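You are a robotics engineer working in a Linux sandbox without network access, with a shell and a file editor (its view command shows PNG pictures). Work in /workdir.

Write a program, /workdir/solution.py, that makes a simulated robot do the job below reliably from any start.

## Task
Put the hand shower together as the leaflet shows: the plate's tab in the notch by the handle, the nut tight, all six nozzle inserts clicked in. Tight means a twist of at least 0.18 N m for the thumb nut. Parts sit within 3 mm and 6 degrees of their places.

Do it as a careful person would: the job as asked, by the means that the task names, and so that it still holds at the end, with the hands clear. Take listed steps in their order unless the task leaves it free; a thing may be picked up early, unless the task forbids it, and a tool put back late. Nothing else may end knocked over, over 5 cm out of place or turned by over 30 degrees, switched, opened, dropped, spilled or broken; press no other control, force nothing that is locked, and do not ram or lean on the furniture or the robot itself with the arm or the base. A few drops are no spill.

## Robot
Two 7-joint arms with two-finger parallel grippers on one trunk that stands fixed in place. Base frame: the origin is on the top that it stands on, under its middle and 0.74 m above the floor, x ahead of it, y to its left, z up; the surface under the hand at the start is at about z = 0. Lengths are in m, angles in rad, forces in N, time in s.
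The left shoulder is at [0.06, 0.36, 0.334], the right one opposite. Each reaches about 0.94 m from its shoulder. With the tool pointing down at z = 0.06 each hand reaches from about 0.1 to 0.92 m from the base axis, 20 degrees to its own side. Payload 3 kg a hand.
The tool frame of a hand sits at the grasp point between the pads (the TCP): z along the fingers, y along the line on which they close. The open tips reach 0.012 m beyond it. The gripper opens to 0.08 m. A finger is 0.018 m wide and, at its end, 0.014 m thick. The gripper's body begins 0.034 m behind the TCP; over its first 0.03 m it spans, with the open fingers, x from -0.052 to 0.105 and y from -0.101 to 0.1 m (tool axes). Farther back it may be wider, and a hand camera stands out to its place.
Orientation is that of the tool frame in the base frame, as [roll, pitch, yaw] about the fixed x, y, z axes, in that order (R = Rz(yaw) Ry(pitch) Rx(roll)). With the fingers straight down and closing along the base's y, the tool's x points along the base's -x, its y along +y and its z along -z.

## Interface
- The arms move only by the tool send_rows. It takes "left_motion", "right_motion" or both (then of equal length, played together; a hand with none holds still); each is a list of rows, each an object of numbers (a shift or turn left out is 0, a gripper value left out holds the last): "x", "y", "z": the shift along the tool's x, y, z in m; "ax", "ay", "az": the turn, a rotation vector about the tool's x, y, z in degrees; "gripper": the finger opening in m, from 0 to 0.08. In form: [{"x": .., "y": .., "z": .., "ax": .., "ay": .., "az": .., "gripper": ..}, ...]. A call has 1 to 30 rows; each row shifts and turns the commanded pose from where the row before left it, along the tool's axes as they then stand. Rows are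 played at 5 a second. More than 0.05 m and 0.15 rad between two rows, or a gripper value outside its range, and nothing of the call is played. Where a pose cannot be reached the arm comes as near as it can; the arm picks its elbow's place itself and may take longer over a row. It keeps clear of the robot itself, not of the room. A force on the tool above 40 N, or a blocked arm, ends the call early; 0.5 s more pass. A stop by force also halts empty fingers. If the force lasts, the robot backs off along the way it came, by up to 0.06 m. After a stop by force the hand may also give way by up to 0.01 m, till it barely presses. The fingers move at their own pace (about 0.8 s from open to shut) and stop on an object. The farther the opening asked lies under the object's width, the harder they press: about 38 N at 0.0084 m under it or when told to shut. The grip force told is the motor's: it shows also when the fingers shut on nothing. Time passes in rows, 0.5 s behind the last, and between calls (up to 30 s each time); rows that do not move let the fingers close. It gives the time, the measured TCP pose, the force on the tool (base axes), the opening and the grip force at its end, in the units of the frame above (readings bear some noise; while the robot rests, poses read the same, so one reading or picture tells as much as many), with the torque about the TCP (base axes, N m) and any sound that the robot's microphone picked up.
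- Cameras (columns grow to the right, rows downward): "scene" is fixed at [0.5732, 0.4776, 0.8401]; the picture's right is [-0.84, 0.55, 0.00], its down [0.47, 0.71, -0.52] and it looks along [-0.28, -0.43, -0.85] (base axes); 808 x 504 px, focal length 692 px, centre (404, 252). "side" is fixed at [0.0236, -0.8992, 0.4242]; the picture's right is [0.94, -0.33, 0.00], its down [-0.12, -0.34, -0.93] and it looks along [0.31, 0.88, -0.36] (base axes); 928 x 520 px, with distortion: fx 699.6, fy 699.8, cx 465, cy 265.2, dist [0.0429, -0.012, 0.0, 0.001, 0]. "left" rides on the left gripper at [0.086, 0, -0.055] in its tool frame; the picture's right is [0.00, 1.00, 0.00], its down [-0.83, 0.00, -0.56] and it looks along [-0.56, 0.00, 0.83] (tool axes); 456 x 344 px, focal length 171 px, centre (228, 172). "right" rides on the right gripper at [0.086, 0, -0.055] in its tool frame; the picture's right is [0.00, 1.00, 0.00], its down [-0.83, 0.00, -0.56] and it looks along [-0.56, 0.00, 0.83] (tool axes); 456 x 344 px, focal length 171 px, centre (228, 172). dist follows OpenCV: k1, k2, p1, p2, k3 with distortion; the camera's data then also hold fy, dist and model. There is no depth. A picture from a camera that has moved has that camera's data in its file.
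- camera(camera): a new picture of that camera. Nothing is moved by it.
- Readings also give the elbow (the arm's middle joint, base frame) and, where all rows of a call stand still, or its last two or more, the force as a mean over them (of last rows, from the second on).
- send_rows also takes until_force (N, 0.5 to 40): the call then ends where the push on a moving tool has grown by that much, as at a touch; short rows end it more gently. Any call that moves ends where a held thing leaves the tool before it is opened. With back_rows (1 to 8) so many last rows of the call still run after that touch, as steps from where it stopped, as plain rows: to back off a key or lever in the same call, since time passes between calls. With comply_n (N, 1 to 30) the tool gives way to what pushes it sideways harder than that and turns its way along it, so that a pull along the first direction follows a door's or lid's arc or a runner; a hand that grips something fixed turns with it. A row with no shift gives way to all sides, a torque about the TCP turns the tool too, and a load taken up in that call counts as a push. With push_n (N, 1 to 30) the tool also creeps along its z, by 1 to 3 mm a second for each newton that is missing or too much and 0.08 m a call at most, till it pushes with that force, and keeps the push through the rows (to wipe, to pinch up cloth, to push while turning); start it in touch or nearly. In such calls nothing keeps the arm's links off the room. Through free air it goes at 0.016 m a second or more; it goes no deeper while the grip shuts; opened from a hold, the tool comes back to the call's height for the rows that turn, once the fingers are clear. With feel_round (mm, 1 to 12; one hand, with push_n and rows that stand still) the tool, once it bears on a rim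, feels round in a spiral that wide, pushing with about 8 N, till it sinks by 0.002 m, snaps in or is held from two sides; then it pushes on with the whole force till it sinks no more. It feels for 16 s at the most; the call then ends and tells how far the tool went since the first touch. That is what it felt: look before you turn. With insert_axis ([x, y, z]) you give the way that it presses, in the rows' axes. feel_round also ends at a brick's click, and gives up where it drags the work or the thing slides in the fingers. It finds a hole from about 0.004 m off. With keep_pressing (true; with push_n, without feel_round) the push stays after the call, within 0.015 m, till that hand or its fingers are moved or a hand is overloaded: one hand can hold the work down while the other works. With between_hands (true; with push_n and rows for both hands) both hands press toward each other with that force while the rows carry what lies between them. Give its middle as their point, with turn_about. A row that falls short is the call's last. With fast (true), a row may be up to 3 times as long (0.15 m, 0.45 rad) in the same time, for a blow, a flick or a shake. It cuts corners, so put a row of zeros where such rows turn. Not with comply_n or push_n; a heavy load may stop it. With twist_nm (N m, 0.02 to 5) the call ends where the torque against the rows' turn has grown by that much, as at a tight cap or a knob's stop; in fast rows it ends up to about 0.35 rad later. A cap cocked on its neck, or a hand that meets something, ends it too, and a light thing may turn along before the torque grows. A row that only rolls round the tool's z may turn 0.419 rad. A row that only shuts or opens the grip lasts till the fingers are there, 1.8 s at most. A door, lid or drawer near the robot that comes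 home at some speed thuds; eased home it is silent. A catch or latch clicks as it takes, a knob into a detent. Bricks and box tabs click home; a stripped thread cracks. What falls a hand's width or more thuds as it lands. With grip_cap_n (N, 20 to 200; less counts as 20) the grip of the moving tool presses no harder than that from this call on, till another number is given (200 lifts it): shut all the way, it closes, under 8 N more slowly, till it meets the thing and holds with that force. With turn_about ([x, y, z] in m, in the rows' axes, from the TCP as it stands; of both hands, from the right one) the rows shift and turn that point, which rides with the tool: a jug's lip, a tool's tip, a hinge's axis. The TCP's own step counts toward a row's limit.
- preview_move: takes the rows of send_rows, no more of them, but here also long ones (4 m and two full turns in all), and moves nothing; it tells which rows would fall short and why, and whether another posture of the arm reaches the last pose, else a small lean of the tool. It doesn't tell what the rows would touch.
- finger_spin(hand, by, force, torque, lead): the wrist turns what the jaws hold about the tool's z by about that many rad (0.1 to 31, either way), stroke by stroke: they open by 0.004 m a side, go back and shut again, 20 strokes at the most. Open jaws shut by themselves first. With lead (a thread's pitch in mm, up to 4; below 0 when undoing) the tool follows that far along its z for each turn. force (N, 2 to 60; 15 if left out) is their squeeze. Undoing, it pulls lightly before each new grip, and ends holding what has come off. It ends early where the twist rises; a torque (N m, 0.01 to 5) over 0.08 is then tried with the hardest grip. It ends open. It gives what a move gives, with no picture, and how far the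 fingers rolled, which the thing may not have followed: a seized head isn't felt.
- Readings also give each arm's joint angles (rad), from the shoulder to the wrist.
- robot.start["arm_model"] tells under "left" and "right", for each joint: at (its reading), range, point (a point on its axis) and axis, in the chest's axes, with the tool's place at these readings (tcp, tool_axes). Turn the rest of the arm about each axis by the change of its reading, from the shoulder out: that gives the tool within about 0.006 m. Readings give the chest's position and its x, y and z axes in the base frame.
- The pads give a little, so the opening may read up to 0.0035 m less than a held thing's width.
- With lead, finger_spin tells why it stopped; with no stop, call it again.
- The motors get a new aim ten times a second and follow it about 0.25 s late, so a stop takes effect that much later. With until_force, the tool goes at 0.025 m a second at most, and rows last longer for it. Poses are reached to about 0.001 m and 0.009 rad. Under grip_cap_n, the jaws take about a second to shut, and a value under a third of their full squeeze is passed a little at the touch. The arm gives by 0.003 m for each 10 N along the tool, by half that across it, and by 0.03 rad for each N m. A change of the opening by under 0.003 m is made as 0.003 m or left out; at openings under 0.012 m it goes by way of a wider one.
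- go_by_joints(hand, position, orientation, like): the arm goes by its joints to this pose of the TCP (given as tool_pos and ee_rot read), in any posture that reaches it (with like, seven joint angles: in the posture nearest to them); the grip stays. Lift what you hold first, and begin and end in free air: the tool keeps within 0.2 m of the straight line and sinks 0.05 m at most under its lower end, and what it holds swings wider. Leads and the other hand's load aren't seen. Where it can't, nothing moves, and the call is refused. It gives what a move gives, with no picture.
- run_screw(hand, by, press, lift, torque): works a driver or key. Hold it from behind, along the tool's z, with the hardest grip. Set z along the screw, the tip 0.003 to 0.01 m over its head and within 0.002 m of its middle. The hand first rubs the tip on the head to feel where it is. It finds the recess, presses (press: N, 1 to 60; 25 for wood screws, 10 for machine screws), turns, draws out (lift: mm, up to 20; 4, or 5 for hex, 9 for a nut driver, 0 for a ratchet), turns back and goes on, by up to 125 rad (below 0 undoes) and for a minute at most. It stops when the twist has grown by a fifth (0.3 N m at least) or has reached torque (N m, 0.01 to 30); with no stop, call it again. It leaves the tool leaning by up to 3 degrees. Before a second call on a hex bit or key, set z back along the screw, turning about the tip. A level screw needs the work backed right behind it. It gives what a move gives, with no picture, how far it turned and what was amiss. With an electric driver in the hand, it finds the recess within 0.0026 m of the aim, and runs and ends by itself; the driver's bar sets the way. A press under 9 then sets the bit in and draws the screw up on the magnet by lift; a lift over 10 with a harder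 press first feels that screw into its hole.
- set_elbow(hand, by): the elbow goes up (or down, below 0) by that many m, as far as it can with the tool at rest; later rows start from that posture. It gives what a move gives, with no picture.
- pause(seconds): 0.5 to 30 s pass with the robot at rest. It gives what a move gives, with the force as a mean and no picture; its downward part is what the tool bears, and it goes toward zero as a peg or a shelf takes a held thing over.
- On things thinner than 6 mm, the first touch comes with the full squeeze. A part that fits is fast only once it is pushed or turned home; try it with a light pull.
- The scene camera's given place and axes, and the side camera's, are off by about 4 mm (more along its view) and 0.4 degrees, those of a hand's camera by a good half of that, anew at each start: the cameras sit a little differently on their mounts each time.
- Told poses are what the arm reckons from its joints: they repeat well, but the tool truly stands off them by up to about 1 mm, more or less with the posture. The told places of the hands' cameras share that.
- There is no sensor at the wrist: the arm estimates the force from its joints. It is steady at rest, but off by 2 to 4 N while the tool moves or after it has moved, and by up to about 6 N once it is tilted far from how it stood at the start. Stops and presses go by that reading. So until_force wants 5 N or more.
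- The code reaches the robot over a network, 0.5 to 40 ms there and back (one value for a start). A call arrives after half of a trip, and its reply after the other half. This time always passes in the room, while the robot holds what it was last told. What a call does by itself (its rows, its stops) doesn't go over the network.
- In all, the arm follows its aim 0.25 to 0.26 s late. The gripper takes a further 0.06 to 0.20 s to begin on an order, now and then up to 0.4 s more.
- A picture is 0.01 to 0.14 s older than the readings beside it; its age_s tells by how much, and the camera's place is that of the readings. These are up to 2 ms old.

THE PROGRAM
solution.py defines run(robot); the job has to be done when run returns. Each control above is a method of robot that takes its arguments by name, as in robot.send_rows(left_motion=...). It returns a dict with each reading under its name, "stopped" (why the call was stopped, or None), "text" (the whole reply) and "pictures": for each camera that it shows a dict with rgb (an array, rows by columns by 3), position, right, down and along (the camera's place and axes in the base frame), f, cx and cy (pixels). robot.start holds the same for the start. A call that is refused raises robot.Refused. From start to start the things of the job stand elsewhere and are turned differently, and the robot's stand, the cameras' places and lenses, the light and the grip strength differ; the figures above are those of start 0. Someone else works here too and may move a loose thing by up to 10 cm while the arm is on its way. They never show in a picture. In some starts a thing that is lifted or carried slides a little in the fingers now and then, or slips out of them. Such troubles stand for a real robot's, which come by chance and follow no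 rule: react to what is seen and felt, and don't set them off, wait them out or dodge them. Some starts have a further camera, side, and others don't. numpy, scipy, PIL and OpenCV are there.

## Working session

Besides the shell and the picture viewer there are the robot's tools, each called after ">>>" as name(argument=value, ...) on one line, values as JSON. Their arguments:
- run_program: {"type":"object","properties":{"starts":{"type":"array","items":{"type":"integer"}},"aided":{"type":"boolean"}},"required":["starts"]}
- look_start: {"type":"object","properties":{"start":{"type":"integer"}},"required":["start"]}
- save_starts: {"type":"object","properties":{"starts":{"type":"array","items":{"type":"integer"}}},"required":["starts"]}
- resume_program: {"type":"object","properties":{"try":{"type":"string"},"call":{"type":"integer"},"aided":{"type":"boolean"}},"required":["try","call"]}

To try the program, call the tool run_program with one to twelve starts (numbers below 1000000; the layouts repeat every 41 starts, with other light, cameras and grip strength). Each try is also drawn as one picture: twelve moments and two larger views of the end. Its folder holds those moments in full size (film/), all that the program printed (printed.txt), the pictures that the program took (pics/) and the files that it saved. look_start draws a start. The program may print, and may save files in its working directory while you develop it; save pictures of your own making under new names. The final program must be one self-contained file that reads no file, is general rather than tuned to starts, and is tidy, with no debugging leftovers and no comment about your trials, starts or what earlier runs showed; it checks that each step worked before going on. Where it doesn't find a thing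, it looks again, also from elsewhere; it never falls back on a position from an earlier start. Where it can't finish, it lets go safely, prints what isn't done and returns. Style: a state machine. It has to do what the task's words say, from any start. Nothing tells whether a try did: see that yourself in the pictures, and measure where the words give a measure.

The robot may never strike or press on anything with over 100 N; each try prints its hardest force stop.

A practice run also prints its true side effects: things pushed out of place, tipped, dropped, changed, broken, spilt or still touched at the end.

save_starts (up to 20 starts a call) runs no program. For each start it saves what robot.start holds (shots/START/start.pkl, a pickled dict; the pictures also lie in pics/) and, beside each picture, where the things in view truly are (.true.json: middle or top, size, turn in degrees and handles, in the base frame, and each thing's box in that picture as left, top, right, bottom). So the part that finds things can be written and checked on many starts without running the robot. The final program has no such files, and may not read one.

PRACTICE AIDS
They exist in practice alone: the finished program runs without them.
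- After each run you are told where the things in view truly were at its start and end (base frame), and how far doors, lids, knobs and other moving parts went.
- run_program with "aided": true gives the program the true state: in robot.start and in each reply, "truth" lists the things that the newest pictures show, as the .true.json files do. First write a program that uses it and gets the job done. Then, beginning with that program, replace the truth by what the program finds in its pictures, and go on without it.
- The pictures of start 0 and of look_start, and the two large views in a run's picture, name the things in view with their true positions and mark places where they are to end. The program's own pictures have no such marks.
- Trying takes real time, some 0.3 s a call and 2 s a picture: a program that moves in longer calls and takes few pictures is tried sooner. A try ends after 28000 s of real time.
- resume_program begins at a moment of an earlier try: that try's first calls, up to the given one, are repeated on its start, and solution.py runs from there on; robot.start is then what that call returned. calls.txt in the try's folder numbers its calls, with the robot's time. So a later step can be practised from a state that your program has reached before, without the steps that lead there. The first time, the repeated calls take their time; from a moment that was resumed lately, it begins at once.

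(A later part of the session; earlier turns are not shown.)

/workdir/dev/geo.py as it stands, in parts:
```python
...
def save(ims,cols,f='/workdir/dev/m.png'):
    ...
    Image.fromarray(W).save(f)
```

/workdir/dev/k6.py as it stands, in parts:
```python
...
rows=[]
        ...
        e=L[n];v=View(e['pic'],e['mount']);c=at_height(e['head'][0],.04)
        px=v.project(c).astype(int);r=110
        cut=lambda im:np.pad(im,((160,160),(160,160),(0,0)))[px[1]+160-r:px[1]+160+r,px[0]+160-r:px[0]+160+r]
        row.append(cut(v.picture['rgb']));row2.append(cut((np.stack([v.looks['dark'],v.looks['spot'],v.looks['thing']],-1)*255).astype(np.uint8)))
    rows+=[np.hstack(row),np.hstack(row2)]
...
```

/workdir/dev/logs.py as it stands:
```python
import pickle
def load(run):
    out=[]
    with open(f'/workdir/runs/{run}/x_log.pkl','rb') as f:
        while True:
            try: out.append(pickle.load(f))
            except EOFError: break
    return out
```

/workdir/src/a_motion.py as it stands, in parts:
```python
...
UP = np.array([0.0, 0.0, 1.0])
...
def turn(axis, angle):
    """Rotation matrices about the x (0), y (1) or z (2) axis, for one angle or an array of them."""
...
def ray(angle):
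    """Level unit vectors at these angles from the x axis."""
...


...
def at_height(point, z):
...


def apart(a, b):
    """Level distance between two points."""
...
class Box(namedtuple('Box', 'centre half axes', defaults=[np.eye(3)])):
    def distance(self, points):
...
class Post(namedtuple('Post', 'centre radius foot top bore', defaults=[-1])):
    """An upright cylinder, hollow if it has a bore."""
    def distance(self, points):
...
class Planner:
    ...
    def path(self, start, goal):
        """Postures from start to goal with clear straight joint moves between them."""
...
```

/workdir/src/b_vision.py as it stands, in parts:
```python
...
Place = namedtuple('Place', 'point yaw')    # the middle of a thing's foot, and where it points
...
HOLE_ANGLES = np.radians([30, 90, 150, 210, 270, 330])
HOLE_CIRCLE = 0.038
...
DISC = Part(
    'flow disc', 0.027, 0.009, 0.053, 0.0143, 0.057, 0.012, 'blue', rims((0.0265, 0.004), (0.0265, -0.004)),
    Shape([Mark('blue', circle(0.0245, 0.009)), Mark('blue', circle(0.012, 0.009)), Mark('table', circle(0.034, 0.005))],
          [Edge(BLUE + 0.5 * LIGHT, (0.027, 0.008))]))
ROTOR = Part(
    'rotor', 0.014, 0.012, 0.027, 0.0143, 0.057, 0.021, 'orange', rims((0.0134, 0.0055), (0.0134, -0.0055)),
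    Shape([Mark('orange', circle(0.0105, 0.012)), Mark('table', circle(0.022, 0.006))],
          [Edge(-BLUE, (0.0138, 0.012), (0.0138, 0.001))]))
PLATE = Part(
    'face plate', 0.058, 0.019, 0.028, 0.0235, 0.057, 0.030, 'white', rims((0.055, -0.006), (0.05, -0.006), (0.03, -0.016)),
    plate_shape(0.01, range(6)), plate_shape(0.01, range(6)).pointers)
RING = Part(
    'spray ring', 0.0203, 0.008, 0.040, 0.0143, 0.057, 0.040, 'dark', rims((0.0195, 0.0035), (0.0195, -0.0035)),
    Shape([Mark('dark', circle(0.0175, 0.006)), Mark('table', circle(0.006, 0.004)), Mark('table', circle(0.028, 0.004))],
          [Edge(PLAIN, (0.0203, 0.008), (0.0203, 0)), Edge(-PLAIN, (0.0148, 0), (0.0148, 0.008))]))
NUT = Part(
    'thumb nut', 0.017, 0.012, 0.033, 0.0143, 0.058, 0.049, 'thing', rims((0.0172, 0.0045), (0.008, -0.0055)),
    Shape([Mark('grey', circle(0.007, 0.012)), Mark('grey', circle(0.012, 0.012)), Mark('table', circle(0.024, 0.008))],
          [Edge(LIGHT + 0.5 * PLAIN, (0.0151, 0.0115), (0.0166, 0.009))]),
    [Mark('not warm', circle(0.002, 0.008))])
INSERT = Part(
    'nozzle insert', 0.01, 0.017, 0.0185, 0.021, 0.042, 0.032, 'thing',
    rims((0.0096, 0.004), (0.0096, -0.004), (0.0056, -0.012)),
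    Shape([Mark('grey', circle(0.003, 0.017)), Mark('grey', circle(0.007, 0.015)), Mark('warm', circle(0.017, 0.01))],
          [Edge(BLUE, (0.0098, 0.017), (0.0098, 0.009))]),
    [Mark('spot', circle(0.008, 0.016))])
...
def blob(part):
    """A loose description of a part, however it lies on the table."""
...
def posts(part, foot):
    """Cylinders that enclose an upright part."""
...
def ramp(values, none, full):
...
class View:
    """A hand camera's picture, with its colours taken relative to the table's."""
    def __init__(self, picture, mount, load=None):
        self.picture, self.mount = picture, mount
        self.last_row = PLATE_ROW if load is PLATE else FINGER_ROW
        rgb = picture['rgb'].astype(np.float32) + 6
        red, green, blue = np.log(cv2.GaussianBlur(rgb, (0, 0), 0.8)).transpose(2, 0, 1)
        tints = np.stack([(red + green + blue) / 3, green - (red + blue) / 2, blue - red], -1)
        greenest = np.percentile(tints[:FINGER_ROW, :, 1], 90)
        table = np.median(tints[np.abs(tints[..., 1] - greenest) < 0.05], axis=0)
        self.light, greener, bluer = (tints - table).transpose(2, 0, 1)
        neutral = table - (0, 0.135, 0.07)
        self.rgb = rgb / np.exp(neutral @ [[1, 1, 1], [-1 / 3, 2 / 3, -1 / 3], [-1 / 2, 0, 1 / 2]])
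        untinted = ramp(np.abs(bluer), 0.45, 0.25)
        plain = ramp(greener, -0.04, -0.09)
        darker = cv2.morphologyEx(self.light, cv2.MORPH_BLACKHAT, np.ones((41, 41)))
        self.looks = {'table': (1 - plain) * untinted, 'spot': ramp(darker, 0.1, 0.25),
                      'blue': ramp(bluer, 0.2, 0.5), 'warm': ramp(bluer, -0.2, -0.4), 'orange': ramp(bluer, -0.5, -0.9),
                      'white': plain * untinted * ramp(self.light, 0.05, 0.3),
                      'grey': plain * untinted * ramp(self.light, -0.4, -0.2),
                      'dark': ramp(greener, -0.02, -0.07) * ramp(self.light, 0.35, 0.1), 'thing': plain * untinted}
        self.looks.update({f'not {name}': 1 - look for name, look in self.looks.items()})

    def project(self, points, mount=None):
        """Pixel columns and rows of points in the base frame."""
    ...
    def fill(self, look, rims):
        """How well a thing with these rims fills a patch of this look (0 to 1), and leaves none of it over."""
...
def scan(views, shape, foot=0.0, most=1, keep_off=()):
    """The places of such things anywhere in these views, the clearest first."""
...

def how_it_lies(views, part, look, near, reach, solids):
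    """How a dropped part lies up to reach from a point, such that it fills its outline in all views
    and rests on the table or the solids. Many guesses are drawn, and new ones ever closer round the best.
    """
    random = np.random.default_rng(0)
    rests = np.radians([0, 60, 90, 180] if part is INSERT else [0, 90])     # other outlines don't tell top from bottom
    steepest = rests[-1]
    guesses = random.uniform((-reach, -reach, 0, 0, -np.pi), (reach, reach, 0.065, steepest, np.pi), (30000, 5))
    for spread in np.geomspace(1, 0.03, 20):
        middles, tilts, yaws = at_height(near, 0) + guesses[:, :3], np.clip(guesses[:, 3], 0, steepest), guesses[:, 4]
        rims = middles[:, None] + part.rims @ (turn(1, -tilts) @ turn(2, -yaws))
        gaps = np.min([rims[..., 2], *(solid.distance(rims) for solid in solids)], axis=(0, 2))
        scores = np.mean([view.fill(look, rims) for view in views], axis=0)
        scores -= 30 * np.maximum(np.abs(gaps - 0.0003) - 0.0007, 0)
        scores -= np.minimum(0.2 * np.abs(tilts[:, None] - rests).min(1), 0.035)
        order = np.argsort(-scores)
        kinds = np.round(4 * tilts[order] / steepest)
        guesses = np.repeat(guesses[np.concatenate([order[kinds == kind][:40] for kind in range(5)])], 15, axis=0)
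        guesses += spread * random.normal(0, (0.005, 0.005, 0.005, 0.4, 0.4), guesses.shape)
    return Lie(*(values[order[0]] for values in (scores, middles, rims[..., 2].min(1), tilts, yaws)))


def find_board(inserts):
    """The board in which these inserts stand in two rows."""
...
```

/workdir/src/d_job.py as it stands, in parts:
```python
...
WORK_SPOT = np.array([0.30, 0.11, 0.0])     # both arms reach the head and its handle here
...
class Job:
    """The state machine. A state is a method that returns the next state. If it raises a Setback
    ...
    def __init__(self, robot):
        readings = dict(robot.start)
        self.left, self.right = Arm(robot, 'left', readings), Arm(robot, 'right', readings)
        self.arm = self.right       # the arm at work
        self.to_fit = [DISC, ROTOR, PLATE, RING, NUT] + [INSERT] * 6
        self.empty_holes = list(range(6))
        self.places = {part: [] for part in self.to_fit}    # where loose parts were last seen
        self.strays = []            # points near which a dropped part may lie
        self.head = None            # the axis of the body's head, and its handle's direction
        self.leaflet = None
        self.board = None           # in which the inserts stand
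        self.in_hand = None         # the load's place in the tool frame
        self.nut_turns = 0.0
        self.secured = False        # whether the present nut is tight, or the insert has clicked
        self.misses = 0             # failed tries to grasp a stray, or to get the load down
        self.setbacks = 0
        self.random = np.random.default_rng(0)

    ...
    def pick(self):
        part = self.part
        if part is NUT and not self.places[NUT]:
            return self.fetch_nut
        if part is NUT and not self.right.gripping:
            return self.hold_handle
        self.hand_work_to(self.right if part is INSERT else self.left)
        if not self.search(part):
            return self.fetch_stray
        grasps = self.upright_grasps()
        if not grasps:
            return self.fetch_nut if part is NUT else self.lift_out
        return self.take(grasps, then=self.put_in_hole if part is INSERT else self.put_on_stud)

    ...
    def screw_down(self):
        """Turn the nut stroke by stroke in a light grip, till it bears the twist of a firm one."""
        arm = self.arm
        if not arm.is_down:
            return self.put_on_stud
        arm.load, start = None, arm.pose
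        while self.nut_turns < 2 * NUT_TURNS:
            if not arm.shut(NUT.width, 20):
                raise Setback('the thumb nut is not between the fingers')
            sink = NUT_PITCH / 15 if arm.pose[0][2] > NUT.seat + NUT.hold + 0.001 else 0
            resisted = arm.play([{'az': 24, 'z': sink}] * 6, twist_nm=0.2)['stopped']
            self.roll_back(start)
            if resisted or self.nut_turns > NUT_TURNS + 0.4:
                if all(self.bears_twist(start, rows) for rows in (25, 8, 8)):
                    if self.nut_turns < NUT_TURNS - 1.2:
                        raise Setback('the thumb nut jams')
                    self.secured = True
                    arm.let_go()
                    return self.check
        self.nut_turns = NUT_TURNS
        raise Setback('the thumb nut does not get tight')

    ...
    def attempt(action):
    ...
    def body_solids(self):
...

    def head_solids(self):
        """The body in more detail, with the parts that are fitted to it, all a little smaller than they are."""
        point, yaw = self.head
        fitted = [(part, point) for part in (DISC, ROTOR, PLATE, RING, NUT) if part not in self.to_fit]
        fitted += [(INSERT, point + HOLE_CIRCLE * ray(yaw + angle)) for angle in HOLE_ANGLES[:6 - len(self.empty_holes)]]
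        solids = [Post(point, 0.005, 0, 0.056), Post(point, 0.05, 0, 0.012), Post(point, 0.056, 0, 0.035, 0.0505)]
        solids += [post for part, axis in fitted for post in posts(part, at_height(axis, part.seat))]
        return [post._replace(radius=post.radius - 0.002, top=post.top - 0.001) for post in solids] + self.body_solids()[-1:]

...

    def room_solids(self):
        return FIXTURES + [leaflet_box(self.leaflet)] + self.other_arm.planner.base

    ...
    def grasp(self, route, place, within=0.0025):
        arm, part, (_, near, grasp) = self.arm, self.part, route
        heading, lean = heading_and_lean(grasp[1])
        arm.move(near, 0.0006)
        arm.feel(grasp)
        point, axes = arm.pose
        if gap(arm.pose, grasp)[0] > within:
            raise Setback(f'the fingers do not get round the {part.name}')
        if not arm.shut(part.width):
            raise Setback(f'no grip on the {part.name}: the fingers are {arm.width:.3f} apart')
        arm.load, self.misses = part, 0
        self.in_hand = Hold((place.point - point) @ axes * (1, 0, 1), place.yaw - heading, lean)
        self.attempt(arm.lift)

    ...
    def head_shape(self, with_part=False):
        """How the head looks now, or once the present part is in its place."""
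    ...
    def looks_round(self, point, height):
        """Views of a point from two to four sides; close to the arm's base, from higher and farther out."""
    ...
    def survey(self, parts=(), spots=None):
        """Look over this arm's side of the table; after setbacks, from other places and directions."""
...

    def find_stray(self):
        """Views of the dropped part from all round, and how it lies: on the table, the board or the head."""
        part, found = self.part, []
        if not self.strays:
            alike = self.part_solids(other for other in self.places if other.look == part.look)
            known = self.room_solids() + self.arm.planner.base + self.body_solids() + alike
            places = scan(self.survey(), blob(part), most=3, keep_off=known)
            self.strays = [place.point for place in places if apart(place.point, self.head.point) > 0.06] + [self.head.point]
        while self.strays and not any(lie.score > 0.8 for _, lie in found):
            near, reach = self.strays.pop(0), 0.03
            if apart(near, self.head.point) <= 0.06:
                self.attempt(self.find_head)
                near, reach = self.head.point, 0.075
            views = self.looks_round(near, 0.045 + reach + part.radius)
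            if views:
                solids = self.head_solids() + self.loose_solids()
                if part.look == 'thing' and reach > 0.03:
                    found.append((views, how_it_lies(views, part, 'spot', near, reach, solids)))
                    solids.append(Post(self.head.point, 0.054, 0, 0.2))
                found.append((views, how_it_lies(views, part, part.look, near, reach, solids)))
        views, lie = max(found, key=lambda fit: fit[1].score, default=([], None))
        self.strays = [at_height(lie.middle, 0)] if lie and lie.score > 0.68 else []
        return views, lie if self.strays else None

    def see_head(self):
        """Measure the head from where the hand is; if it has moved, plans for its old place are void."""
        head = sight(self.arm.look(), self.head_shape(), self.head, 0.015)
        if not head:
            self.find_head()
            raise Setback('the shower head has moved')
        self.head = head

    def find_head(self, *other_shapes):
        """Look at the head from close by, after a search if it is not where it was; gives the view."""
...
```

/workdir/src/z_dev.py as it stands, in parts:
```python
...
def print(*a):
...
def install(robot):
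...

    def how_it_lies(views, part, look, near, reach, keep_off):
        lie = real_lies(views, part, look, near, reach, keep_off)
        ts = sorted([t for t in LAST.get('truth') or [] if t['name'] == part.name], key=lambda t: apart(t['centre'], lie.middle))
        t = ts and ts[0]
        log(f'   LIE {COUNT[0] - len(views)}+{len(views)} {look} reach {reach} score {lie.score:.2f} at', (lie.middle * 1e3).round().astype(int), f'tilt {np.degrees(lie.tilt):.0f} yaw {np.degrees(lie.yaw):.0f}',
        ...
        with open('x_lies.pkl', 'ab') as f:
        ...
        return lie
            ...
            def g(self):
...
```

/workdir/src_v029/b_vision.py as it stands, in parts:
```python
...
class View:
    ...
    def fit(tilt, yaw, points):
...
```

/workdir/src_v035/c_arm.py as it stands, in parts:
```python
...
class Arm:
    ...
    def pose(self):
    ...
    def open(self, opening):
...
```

```bash
cd /workdir; python3 - <<'E'
p='src/b_vision.py'; s=open(p).read()
s=s.replace("""'thing': plain * untinted}""","""'thing': plain * untinted,
                      'slate': plain * untinted * ramp(bluer, -0.06, -0.03) * ramp(self.light, 0.5, 0.3)}""")
open(p,'w').write(s)
E
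cd dev; sed -i "s/np.stack(\[v.looks\['dark'\],v.looks\['spot'\],v.looks\['thing'\]\],-1)/np.stack([v.looks['slate'],v.looks['slate'],v.looks['thing']],-1)/" k6.py;  python3 k6.py 036_start30:86,87,88,89,175,176,159 036_start78:137,138,139,140,75,76,91 
```

```text
Traceback (most recent call last):
  File "/workdir/dev/k6.py", line 11, in <module>
    rows+=[np.hstack(row),np.hstack(row2)]
           ~~~~~~~~~^^^^^
ValueError: all the input array dimensions except for the concatenation axis must match exactly, but along dimension 0, the array at index 0 has size 220 and the array at index 4 has size 0
```

View /workdir/dev/m.png

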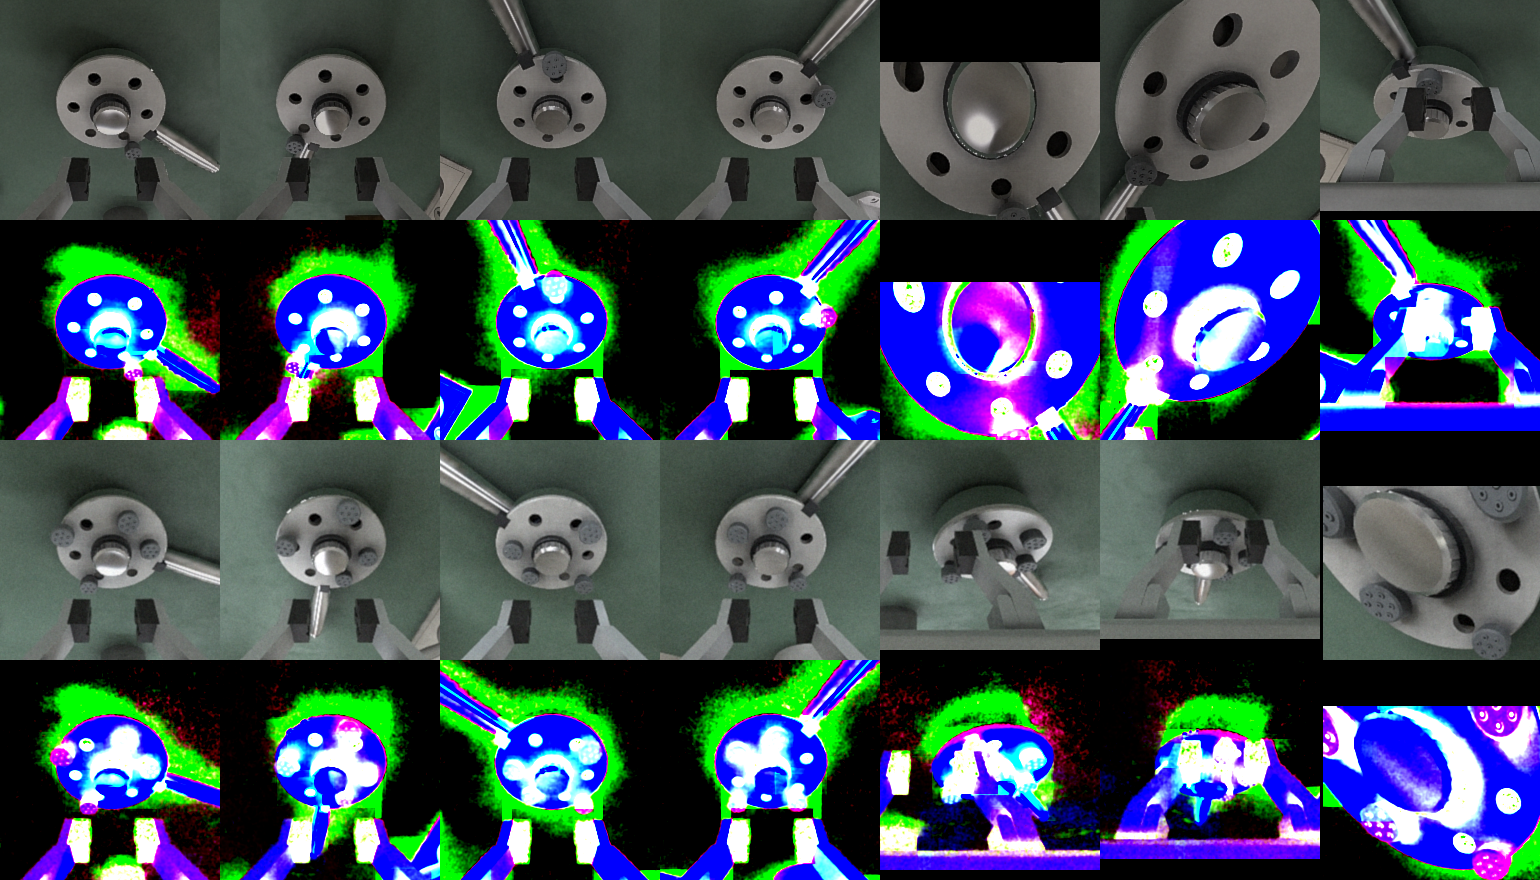

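```bash
cd /workdir/dev; sed -i "s/px=v.project(c).astype(int);r=110/px=v.project(c).astype(int) if apart(c,e['pose'][0])<.06 else np.array([228,150]);r=110/" k6.py;  python3 k6.py 036_start30:86,87,88,89,175,176,159 036_start78:137,138,139,140,75,76,91 && echo ok
```

```text
ok
```

View /workdir/dev/m.png

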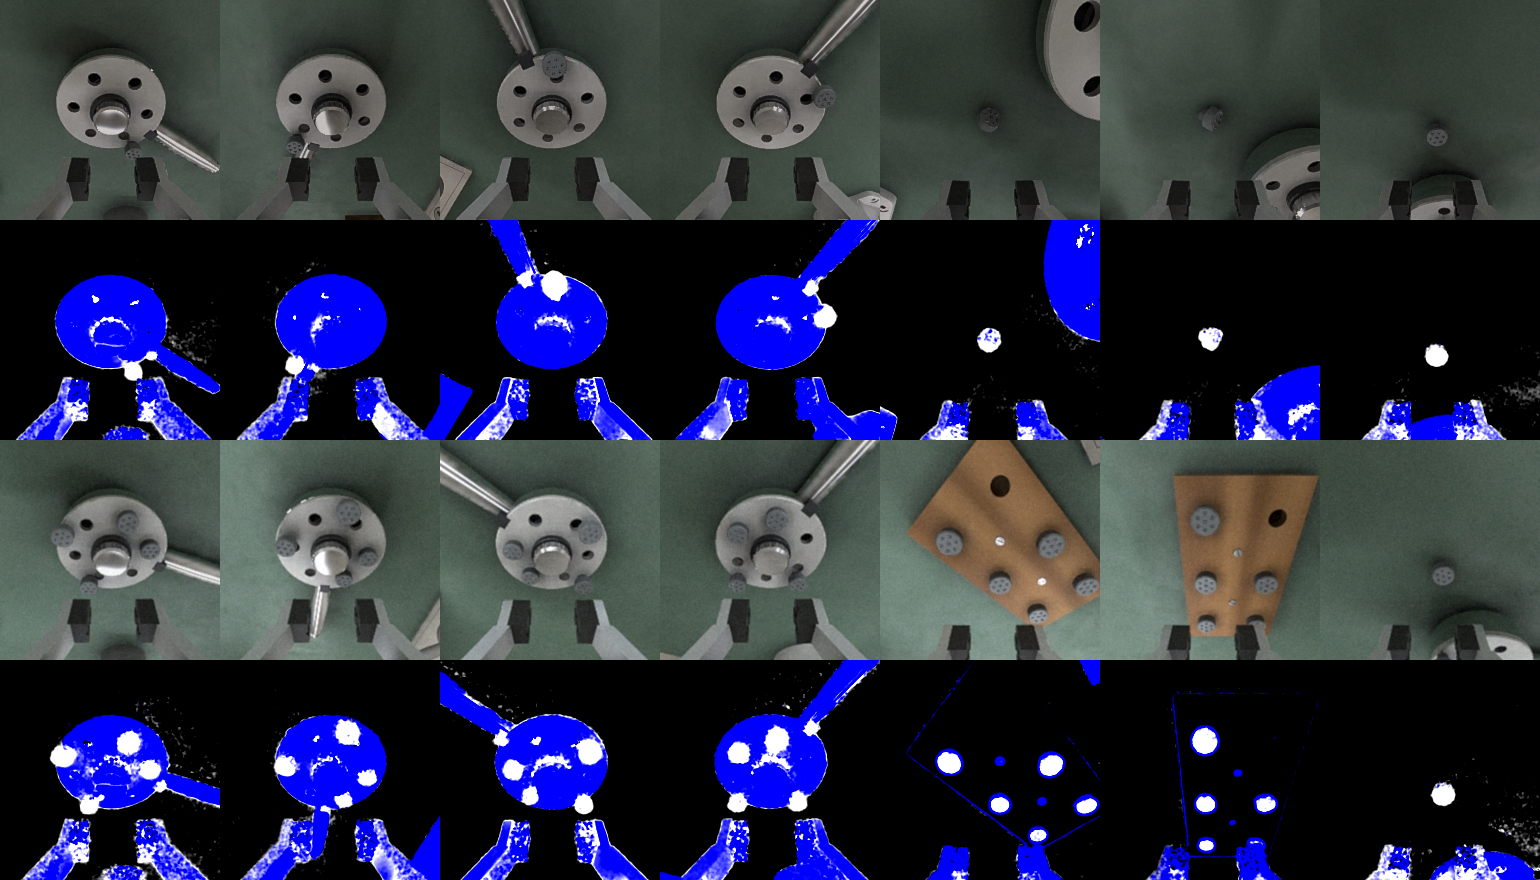

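```bash
cd /workdir; python3 - <<'E'
p='src/b_vision.py'; s=open(p).read()
a=s.index("        self.looks = {'table'"); b=s.index("        self.looks.update(")
s=s[:a]+'''        warm, thing = ramp(bluer, -0.2, -0.4), plain * untinted
        cool = np.maximum(ramp(bluer, -0.06, -0.03), cv2.dilate(warm, np.ones((5, 5))))     # wood tints what is next to it
        self.looks = {'table': (1 - plain) * untinted, 'spot': ramp(darker, 0.1, 0.25), 'thing': thing,
                      'blue': ramp(bluer, 0.2, 0.5), 'warm': warm, 'orange': ramp(bluer, -0.5, -0.9),
                      'white': thing * ramp(self.light, 0.05, 0.3), 'grey': thing * ramp(self.light, -0.4, -0.2),
                      'slate': thing * cool * ramp(self.light, 0.5, 0.3),
                      'dark': ramp(greener, -0.02, -0.07) * ramp(self.light, 0.35, 0.1)}
'''+s[b:]
s=s.replace("0.042, 0.032, 'thing',","0.042, 0.032, 'slate',")
s=s.replace('''def how_it_lies(views, part, look, near, reach, solids):
    """How a dropped part lies up to reach from a point, such that it fills its outline in all views
    and rests on the table or the solids. Many guesses are drawn, and new ones ever closer round the best.
''','''def how_it_lies(views, part, look, near, reach, solids, keep_off):
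    """How a dropped part lies up to reach from a point, such that it fills its outline in all views
    and rests on the table or the solids. Many guesses are drawn, and new ones ever closer round the best.
''')
s=s.replace('''        order = np.argsort(-scores)
''','''        scores -= sum(obstacle.distance(middles) < 0 for obstacle in keep_off)
        order = np.argsort(-scores)
''')
open(p,'w').write(s)

p='src/c_arm.py'; s=open(p).read()
open(p,'w').write(s)

p='src/d_job.py'; s=open(p).read()
a=s.index("    def find_stray(self):"); b=s.index("    def see_head(self):")
s=s[:a]+'''    def find_stray(self):
        """Views of the dropped part from all round, and how it lies: on the table, the board or the head."""
        part, found = self.part, []
        if not self.strays:
            bases = [Post(arm.planner.shoulder, 0.12, 0, 0.1) for arm in (self.left, self.right)]
            known = self.room_solids() + bases + self.body_solids() + self.known_inserts()
            points = [place.point for place in scan(self.survey(), blob(part), most=3, keep_off=known)]
            self.strays = sorted([point for point in points if apart(point, self.head.point) > 0.06] + [self.head.point],
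                                 key=lambda point: apart(point, self.lost_at))
        while self.strays and not any(lie.score > 0.8 for _, lie in found):
            near, reach, looks = self.strays.pop(0), 0.03, {part.look: self.known_inserts()}
            if apart(near, self.head.point) <= 0.06:
                self.attempt(self.find_head)
                near, reach = self.head.point, 0.075
                if part is NUT:     # against the plate, only its shade tells it apart
                    looks = {'dark': [], part.look: [Post(near, 0.054, 0, 0.2)]}
            views = self.looks_round(near, 0.045 + reach + part.radius)
            solids = self.head_solids() + self.loose_solids()
            found += [(views, how_it_lies(views, part, look, near, reach, solids, keep_off))
                      for look, keep_off in looks.items() if views]
        views, lie = max(found, key=lambda fit: fit[1].score, default=([], None))
        self.strays = [at_height(lie.middle, 0)] if lie and lie.score > 0.68 else []
        return views, lie if self.strays else None

'''+s[b:]
a=s.index("    def head_solids(self):"); b=s.index("    def room_solids(self):")
s=s[:a]+'''    def filled_holes(self):
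        point, yaw = self.head
        return [point + HOLE_CIRCLE * ray(yaw + angle) for angle in HOLE_ANGLES[:6 - len(self.empty_holes)]]

    def known_inserts(self):
        """Columns round the inserts that are fitted or wait their turn."""
        return [Post(point, 0.013, -1, 1) for point in self.filled_holes() + [place.point for place in self.places[INSERT]]]

    def head_solids(self):
        """The body in more detail, with the parts that are fitted to it, all a little smaller than they are."""
        point = self.head.point
        fitted = [(part, point) for part in (DISC, ROTOR, PLATE, RING, NUT) if part not in self.to_fit]
        fitted += [(INSERT, hole) for hole in self.filled_holes()]
        solids = [Post(point, 0.005, 0, 0.056), Post(point, 0.05, 0, 0.012), Post(point, 0.056, 0, 0.035, 0.0505)]
        solids += [post for part, axis in fitted for post in posts(part, at_height(axis, part.seat))]
        return [post._replace(radius=post.radius - 0.002, top=post.top - 0.001) for post in solids] + self.body_solids()[-1:]

    def loose_solids(self, leave_out=None):
        """The parts that wait their turn, and the inserts' board."""
        solids = [post for part, places in self.places.items() if part is not leave_out
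                  for place in places for post in posts(part, place.point)]
        return solids + [self.board] if self.board and leave_out is not INSERT else solids

'''+s[b:]
s=s.replace('''        part = self.part
        view = self.attempt(lambda: self.find_head(self.head_shape(with_part=True)))''','''        part, self.lost_at = self.part, self.arm.pose[0]
        view = self.attempt(lambda: self.find_head(self.head_shape(with_part=True)))''')
s=s.replace('''        self.head = None            # the axis''','''        self.lost_at = None         # where the hand was when it had the part no more
        self.head = None            # the axis''')
s=s.replace("self.lost_at = None         #","self.lost_at = WORK_SPOT    #")
s=s.replace('''        arm = self.arm
        arm.clicked = False
        for attempt''','''        arm = self.arm
        for attempt''')
s=s.replace("arm.load, self.misses = part, 0","arm.load, arm.clicked, self.misses = part, False, 0")
open(p,'w').write(s)
p='src/z_dev.py'; s=open(p).read()
s=s.replace("def how_it_lies(views, part, look, near, reach, keep_off):\n        lie = real_lies(views, part, look, near, reach, keep_off)","def how_it_lies(views, part, look, near, reach, *more):\n        lie = real_lies(views, part, look, near, reach, *more)")
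open(p,'w').write(s)
E
cat > dev/h4.py <<'E'
import sys,os,pickle,glob; sys.path.insert(0,'/workdir/dev')
os.environ['OMP_NUM_THREADS']='1'
import logs,time
exec(compile(''.join(open(f'/workdir/src/{f}.py').read() for f in ('a_motion','b_vision','c_arm','d_job')),'sol','exec'))
np.set_printoptions(precision=2,suppress=True,linewidth=200)
PARTS={p.name:p for p in(DISC,ROTOR,PLATE,RING,NUT,INSERT)}
ALL=[DISC, ROTOR, PLATE, RING, NUT] + [INSERT] * 6
def collect(runs):
    C=[]
    for run in runs:
        if not os.path.exists(f'/workdir/runs/{run}/x_lies.pkl'): continue
        L=logs.load(run);f=open(f'/workdir/runs/{run}/x_lies.pkl','rb');R=[]
        while True:
            try:R.append(pickle.load(f))
            except EOFError:break
        ins=list({tuple(np.round(t['centre'],3)) for e in L for t in e['truth'] or [] if t['name']=='nozzle insert' and abs(t['centre'][2]-.015)<.001 and t['tilt']<2})
        seen=set()
        for r in R:
            G=L[r['n']:r['n']+r['count']]
            ts={tuple(np.round(t['centre'],3)):t for g in G for t in g['truth'] or [] if t['name']==r['part']}
            standing=[np.array(c) for c in ts if c in ins]
            ts=sorted([t for c,t in ts.items() if c not in ins and not(abs(c[2]-.041)<.001 and t['tilt']<2) and apart(c,r['near'])<r['reach']+.01],key=lambda t:apart(t['centre'],r['near']))
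            key=(r['reach'],tuple(np.round(ts[0]['centre'],2)),round(ts[0]['tilt']/10)) if ts else (r['reach'],tuple(np.round(r['near']*15)))
            if key not in seen: C.append((run,G,ts,r,ins,standing))
            seen.add(key)
    return C
def one(case):
    run,G,ts,r,ins,standing=case; e=G[0]; part=PARTS[e['part']]
    J=Job.__new__(Job); J.head=Place(*e['head']); J.to_fit=ALL[-e['left']:]; J.empty_holes=e['empty']; J.board=find_board([Place(np.array(p),0) for p in ins]) if len(ins)>3 else None
    J.places={INSERT:[Place(at_height(c+[.002,.002,0],.006),0) for c in standing]}
    S=J.head_solids()+J.loose_solids()
    V=[View(g['pic'],g['mount']) for g in G]
    looks={part.look:J.known_inserts()}
    if part is NUT and r['reach']>.03: looks={'dark':[],part.look:[Post(J.head.point,.054,0,.2)]}
    out=[]
    for look,k in looks.items():
        lie=how_it_lies(V,part,look,r['near'],r['reach'],S,k)
        axis=turn(2,lie.yaw)@turn(1,lie.tilt)@UP
        mid=lie.middle+axis*{INSERT:-.004,PLATE:-.0065}.get(part,0)
        s=f"{run[:3]}_{run[9:]} {e['n']:3d}+{len(G)} {look} r{r['reach']*1e3:.0f} {lie.score:.2f} tilt {np.degrees(lie.tilt):3.0f}"
        if ts:
            t=min(ts,key=lambda t:apart(t['centre'],mid));tc=np.array(t['centre'])
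            s+=f" | true tilt {t['tilt']:3.0f} head {apart(tc,J.head.point)*1e3:3.0f} z {tc[2]*1e3:2.0f} off {((tc-mid)*1e3).round().astype(int)}"
        else: s+=f" | ghost head {apart(mid,J.head.point)*1e3:3.0f}"
        out.append(s)
    return '\n'.join(out)
if __name__=='__main__':
    from multiprocessing import Pool
    C=collect(sorted(os.path.basename(r) for r in glob.glob('/workdir/runs/'+sys.argv[1]) if os.path.exists(r+'/x_log.pkl')))
    C=[c for c in C if len(sys.argv)<3 or sys.argv[2] in c[1][0]["part"]]
    with Pool(os.cpu_count()) as P:
        for r in P.imap(one,C): print(r,flush=True)
E
python3 dev/h4.py '03[346]*' insert > /tmp/h4.txt; grep -v ghost /tmp/h4.txt; grep ghost /tmp/h4.txt | sort -k5 -r | head -6
```

```text
033_35  72+4 slate r30 0.87 tilt   0 | true tilt   0 head 570 z  9 off [0 1 0]
033_35  88+4 slate r30 0.92 tilt   0 | true tilt   0 head 126 z  9 off [-1  0  0]
033_35  92+4 slate r30 0.89 tilt  90 | true tilt  90 head 120 z 10 off [-2  0  0]
033_35 104+4 slate r30 0.87 tilt  90 | true tilt  90 head 128 z 10 off [-1  1 -1]
033_35 108+4 slate r30 0.88 tilt  90 | true tilt  90 head 120 z 10 off [-1  1  0]
033_35 112+4 slate r30 0.88 tilt 180 | true tilt 180 head 121 z  9 off [-1  1  0]
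033_35 116+4 slate r30 0.91 tilt  60 | true tilt  60 head 127 z  9 off [-1  1  0]
033_35 120+4 slate r30 0.88 tilt  91 | true tilt  90 head 130 z 10 off [-1  1  0]
034_37 116+4 slate r30 0.83 tilt  90 | true tilt  90 head 430 z 10 off [1 0 0]
034_37 120+4 slate r30 0.86 tilt  90 | true tilt  90 head 131 z 10 off [-1  1  0]
034_37 124+4 slate r30 0.88 tilt  90 | true tilt  90 head 129 z 10 off [0 0 0]
034_37 132+4 slate r30 0.92 tilt   0 | true tilt   0 head 125 z  9 off [-1  0  0]
034_37 146+4 slate r30 0.87 tilt  60 | true tilt  60 head 422 z  9 off [0 0 0]
034_37 150+4 slate r30 0.89 tilt  59 | true tilt  60 head 139 z  9 off [ 0  0 -1]
034_37 154+4 slate r30 0.92 tilt   0 | true tilt   0 head 132 z  9 off [-1  0  0]
034_37 170+4 slate r30 0.86 tilt   0 | true tilt   0 head 542 z 23 off [0 0 0]
034_37 188+4 slate r30 0.84 tilt  90 | true tilt  90 head 245 z 10 off [0 0 1]
034_37 192+4 slate r30 0.88 tilt  90 | true tilt  90 head 136 z 10 off [-1  0  0]
034_37 212+4 slate r30 0.90 tilt   0 | true tilt   0 head 639 z  9 off [-1  0  0]
036_30  77+4 slate r30 0.73 tilt  90 | true tilt   0 head  53 z 49 off [ 2  2 -1]
036_30  86+4 slate r75 0.70 tilt  91 | true tilt   0 head  53 z 49 off [ 2 -1 -1]
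036_30 159+4 slate r30 0.90 tilt   0 | true tilt   0 head 115 z  9 off [1 1 1]
036_30 175+4 slate r30 0.86 tilt  61 | true tilt  60 head 114 z  9 off [1 1 0]
036_30 179+4 slate r30 0.89 tilt  60 | true tilt  60 head 133 z  9 off [1 1 0]
036_30 191+4 slate r30 0.92 tilt   0 | true tilt   0 head 127 z  9 off [1 0 1]
036_30 226+4 slate r30 0.89 tilt 180 | true tilt 180 head 122 z  9 off [1 1 1]
036_30 230+4 slate r30 0.89 tilt 180 | true tilt 180 head 128 z  9 off [1 1 0]
036_30 234+4 slate r30 0.86 tilt  91 | true tilt  90 head 128 z 10 off [1 1 0]
036_30 238+4 slate r30 0.92 tilt   0 | true tilt   0 head 126 z  9 off [0 0 0]
036_45  77+4 slate r30 0.88 tilt   0 | true tilt   0 head 113 z  9 off [0 0 0]
036_45  96+4 slate r30 0.91 tilt   0 | true tilt   0 head 118 z  9 off [0 0 0]
036_50  83+4 slate r30 0.90 tilt   0 | true tilt   0 head 117 z  9 off [1 1 0]
036_50 127+4 slate r30 0.91 tilt   0 | true tilt   0 head 118 z  9 off [1 0 0]
036_78  91+4 slate r30 0.91 tilt   0 | true tilt   0 head 116 z  9 off [0 0 0]
036_78 132+4 slate r30 0.74 tilt   0 | true tilt   0 head  49 z 49 off [0 0 1]
036_78 137+4 slate r75 0.73 tilt   0 | true tilt   0 head  49 z 49 off [0 0 1]
036_78 166+4 slate r30 0.90 tilt   0 | true tilt   0 head 117 z  9 off [0 0 0]
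036_78 174+4 slate r30 0.90 tilt   0 | true tilt   0 head 133 z  9 off [1 0 0]
033_33  78+4 slate r30 0.66 tilt  90 | ghost head 649
036_30 209+4 slate r30 0.65 tilt  88 | ghost head 354
036_50 119+4 slate r30 0.65 tilt  85 | ghost head 607
036_50  75+4 slate r30 0.64 tilt  90 | ghost head 551
036_50  79+4 slate r30 0.64 tilt  90 | ghost head 547
036_30 147+4 slate r30 0.64 tilt  90 | ghost head 462
```

```bash
cd /workdir; python3 dev/h4.py '03[46]*' nut | grep -v "034_38 1[0-9][0-9]"; grep -E "^>>|LIE|####|stop" runs/036_start78/x_dev.txt | grep -n -i "force\|floor" | cut -c1-330 | head; grep -h "stopped\|above 40\|40 N" runs/036_start{30,50,78}/x_dev.txt | grep -v until_force | cut -c1-300 | head -8
```

```text
034_37  84+4 thing r30 0.90 tilt   0 | true tilt   0 head 177 z  6 off [0 0 1]
034_37  96+4 thing r30 0.89 tilt   0 | true tilt   0 head 147 z  6 off [-1  0  1]
034_37 100+4 thing r30 0.90 tilt   0 | true tilt   0 head 139 z  6 off [-1  0  1]
034_38  96+4 thing r30 0.85 tilt   0 | true tilt 180 head  80 z  6 off [ 0  1 -2]
036_30  59+4 thing r30 0.90 tilt   0 | true tilt 180 head 108 z  6 off [ 1  0 -1]
036_45  49+4 thing r30 0.86 tilt   0 | true tilt   0 head  78 z  6 off [0 1 1]
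036_50  50+4 thing r30 0.74 tilt  90 | true tilt   0 head  53 z 46 off [8 1 7]
036_50  55+4 dark r75 0.67 tilt  55 | true tilt   0 head  53 z 46 off [-73  -2  -8]
036_50  55+4 thing r75 0.71 tilt  90 | true tilt   0 head  53 z 46 off [ 1 -2 -1]
036_50  59+4 thing r30 0.86 tilt   0 | true tilt   0 head 151 z  6 off [ 1 -1  1]
036_78  59+4 thing r30 0.82 tilt   0 | true tilt   0 head  80 z  6 off [0 0 1]
1:      note left send_rows {'until_force': 8} 50.0 [ 0.2362 -0.2238  0.0684] [0.4, -0.8, 0.2] w 0.053 ["stopped in row 5 (left hand): the force on the tool changed by as much as was asked; the commanded pose now lies on the row's line, as far along as the tool got"]
2:      note left send_rows {'until_force': 8} 51.1 [ 0.2366 -0.224   0.0676] [0.7, -1.0, -0.4] w 0.053 ["stopped in row 3 (left hand): the force on the tool changed by as much as was asked; the commanded pose now lies on the row's line, as far along as the tool got"]
4:      note left send_rows {'until_force': 8} 92.7 [ 0.2351 -0.2244  0.0353] [1.3, -0.2, 1.4] w 0.0265 ["stopped in row 13 (left hand): the force on the tool changed by as much as was asked; the commanded pose now lies on the row's line, as far along as the tool got"]
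6:      note left send_rows {'until_force': 8} 117.6 [ 0.2353 -0.2253  0.0526] [-0.3, -0.3, 1.7] w 0.0278 ["stopped in row 10 (left hand): the force on the tool changed by as much as was asked; the commanded pose now lies on the row's line, as far along as the tool got"]
12:      note left send_rows {'until_force': 8} 198.9 [ 0.2345 -0.2258  0.0539] [-0.2, -0.4, 1.9] w 0.0398 ["stopped in row 8 (left hand): the force on the tool changed by as much as was asked; the commanded pose now lies on the row's line, as far along as the tool got"]
14:      note right send_rows {'until_force': 6} 284.2 [0.4012 0.2117 0.0178] [1.0, -0.5, -0.9] w 0.0323 ["stopped in row 7 (right hand): the force on the tool changed by as much as was asked; the commanded pose now lies on the row's line, as far along as the tool got"]
16:      note right send_rows {'until_force': 6} 345.2 [0.4005 0.2101 0.0151] [0.2, 0.2, 0.2] w 0.0328 ["stopped in row 7 (right hand): the force on the tool changed by as much as was asked; the commanded pose now lies on the row's line, as far along as the tool got"]
18:      note right send_rows {'until_force': 6} 404.7 [0.4002 0.2096 0.0145] [-1.1, 1.2, 0.8] w 0.033 ["stopped in row 7 (right hand): the force on the tool changed by as much as was asked; the commanded pose now lies on the row's line, as far along as the tool got"]
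22:      note left send_rows {'until_force': 8} 521.7 [0.3    0.1087 0.0699] [-0.7, 0.1, 1.6] w 0.0328 ["stopped in row 4 (left hand): the force on the tool changed by as much as was asked; the commanded pose now lies on the row's line, as far along as the tool got"]
38:      note right send_rows {} 756.4 [ 0.3525 -0.4406  0.0265] [-1.2, 1.0, 3.0] w 0.023 ['stopped in row 1 (right hand): the force on the tool passed its limit at 40 N (the readings are from after the stop); the commanded pose is now the measured one']
      note left send_rows {} 641.4 [0.2991 0.1113 0.0638] [0.9, -1.1, 0.3] w 0.033 ['stopped in row 2 (left hand): the torque grew by the amount asked; the commanded pose is now the measured one']
      note left send_rows {} 647.6 [0.2993 0.1111 0.0635] [1.3, -1.4, 0.5] w 0.0329 ['stopped in row 6 (left hand): the torque grew by the amount asked; the commanded pose is now the measured one']
      note left send_rows {} 652.1 [0.2992 0.1111 0.063 ] [0.6, -1.0, 0.7] w 0.033 ['stopped in row 3 (left hand): the torque grew by the amount asked; the commanded pose is now the measured one']
      note left send_rows {} 656.4 [0.2994 0.111  0.0628] [2.2, -0.1, -0.2] w 0.033 ['stopped in row 3 (left hand): the torque grew by the amount asked; the commanded pose is now the measured one']
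      note right send_rows {} 1563.8 [ 0.4052 -0.2347  0.0778] [0.8, -1.1, 1.7] w 0.0 ['stopped in row 3 (right hand): the held thing left the tool; the commanded pose is now the measured one']
      note left send_rows {} 600.3 [0.2979 0.1087 0.0684] [-0.2, 0.2, 1.4] w 0.0333 ['stopped in row 4 (left hand): the torque grew by the amount asked; the commanded pose is now the measured one']
      note left send_rows {} 665.4 [0.298  0.1088 0.0636] [-1.0, -1.0, -0.7] w 0.0333 ['stopped in row 4 (left hand): the torque grew by the amount asked; the commanded pose is now the measured one']
      note left send_rows {} 671.6 [0.2988 0.1085 0.0642] [-0.8, -0.1, 1.3] w 0.0328 ['stopped in row 8 (left hand): the torque grew by the amount asked; the commanded pose is now the measured one']
```

```bash
cd /workdir; sed -i "s/looks={'dark':\[\],/looks={'dark':[Post(J.head.point,.032,0,.053)],/" dev/h4.py; python3 dev/h4.py '036_start50' nut; python3 - <<'E'
import sys; sys.path.insert(0,'/workdir/dev')
from vis import *
from PIL import Image
L=logs.load('036_start50');row=[];row2=[]
for n in (55,56,57,58):
    e=L[n];v=View(e['pic'],e['mount']);px=v.project(at_height(e['head'][0],.04)).astype(int);r=90
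    cut=lambda im:np.pad(im,((160,160),(160,160),(0,0)))[px[1]+160-r:px[1]+160+r,px[0]+160-r:px[0]+160+r]
    row+=[cut(v.picture['rgb']),cut((np.stack([v.looks['dark'],v.looks['slate'],v.looks['thing']],-1)*255).astype(np.uint8))]
Image.fromarray(np.hstack(row)).save('dev/m.png')
E
```

```text
036_50  50+4 thing r30 0.74 tilt  90 | true tilt   0 head  53 z 46 off [8 1 7]
036_50  55+4 dark r75 0.66 tilt  90 | true tilt   0 head  53 z 46 off [-67 -18 -10]
036_50  55+4 thing r75 0.71 tilt  90 | true tilt   0 head  53 z 46 off [ 1 -2 -1]
036_50  59+4 thing r30 0.86 tilt   0 | true tilt   0 head 151 z  6 off [ 1 -1  1]
```

View /workdir/dev/m.png

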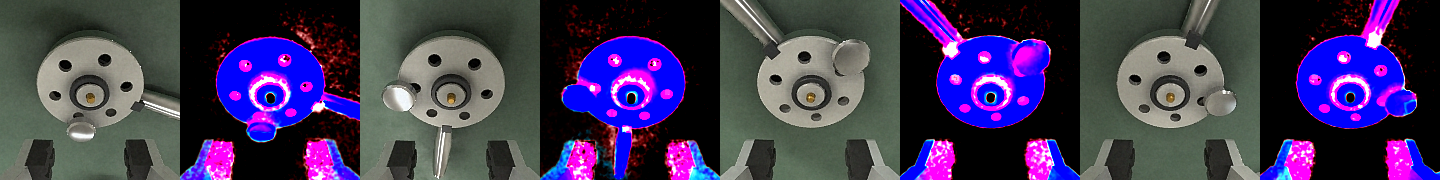

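```bash
cd /workdir; python3 - <<'E'
p='src/d_job.py'; s=open(p).read()
s=s.replace('''            near, reach, looks = self.strays.pop(0), 0.03, {part.look: self.known_inserts()}
''','''            near, reach = self.strays.pop(0), 0.03
''')
s=s.replace('''                if part is NUT:     # against the plate, only its shade tells it apart
                    looks = {'dark': [], part.look: [Post(near, 0.054, 0, 0.2)]}
''','')
s=s.replace('''            solids = self.head_solids() + self.loose_solids()
            found += [(views, how_it_lies(views, part, look, near, reach, solids, keep_off))
                      for look, keep_off in looks.items() if views]
''','''            if views:
                solids = self.head_solids() + self.loose_solids()
                found.append((views, how_it_lies(views, part, near, reach, solids, keep_off=self.known_inserts())))
''')
open(p,'w').write(s)
p='src/b_vision.py'; s=open(p).read()
s=s.replace("def how_it_lies(views, part, look, near,","def how_it_lies(views, part, near,").replace("view.fill(look, rims) for view","view.fill(part.look, rims) for view")
open(p,'w').write(s)
p='src/z_dev.py'; s=open(p).read()
s=s.replace("def how_it_lies(views, part, look, near, reach, *more):\n        lie = real_lies(views, part, look, near, reach, *more)","def how_it_lies(views, part, near, reach, *more, **k):\n        look = part.look\n        lie = real_lies(views, part, near, reach, *more, **k)")
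open(p,'w').write(s)
p='dev/h4.py'; s=open(p).read()
s=s.replace("how_it_lies(V,part,look,","how_it_lies(V,part,").replace("    if part is NUT and r['reach']>.03","    #")
open(p,'w').write(s)
E
python3 dev/h4.py '036_start50' nut;  echo "PLAN, SEED, STOP = {'flow disc': 'h', 'rotor': 'h', 'spray ring': 'h', 'thumb nut': 'h', 'nozzle insert': 'hhh'}, 3, False" > src/t_plan.py; dev/mk.sh dev "t_plan.py t_stress.py"; cat > dev/show.sh <<'E'
for r in "$@"; do echo "-- $r"; grep -E "^>>|LIE|####" runs/$r/x_dev.txt | grep -vE "lay tilted|not in its place|LIE grasp" | sed 's/reach 0.0/r/; s/score //; s/nozzle //; s/ yaw -*[0-9]*//; s/ at \[[^]]*\]//; s/head \[.*//; s/from head/h/; s/the fingers are//; s/  */ /g' | cut -c1-120 | uniq | head -${N:-40}; done
E
```

```text
036_50  50+4 thing r30 0.74 tilt  90 | true tilt   0 head  53 z 46 off [8 1 7]
036_50  55+4 thing r75 0.71 tilt  90 | true tilt   0 head  53 z 46 off [-1  0 -2]
036_50  59+4 thing r30 0.86 tilt   0 | true tilt   0 head 151 z  6 off [ 1 -1  1]
```

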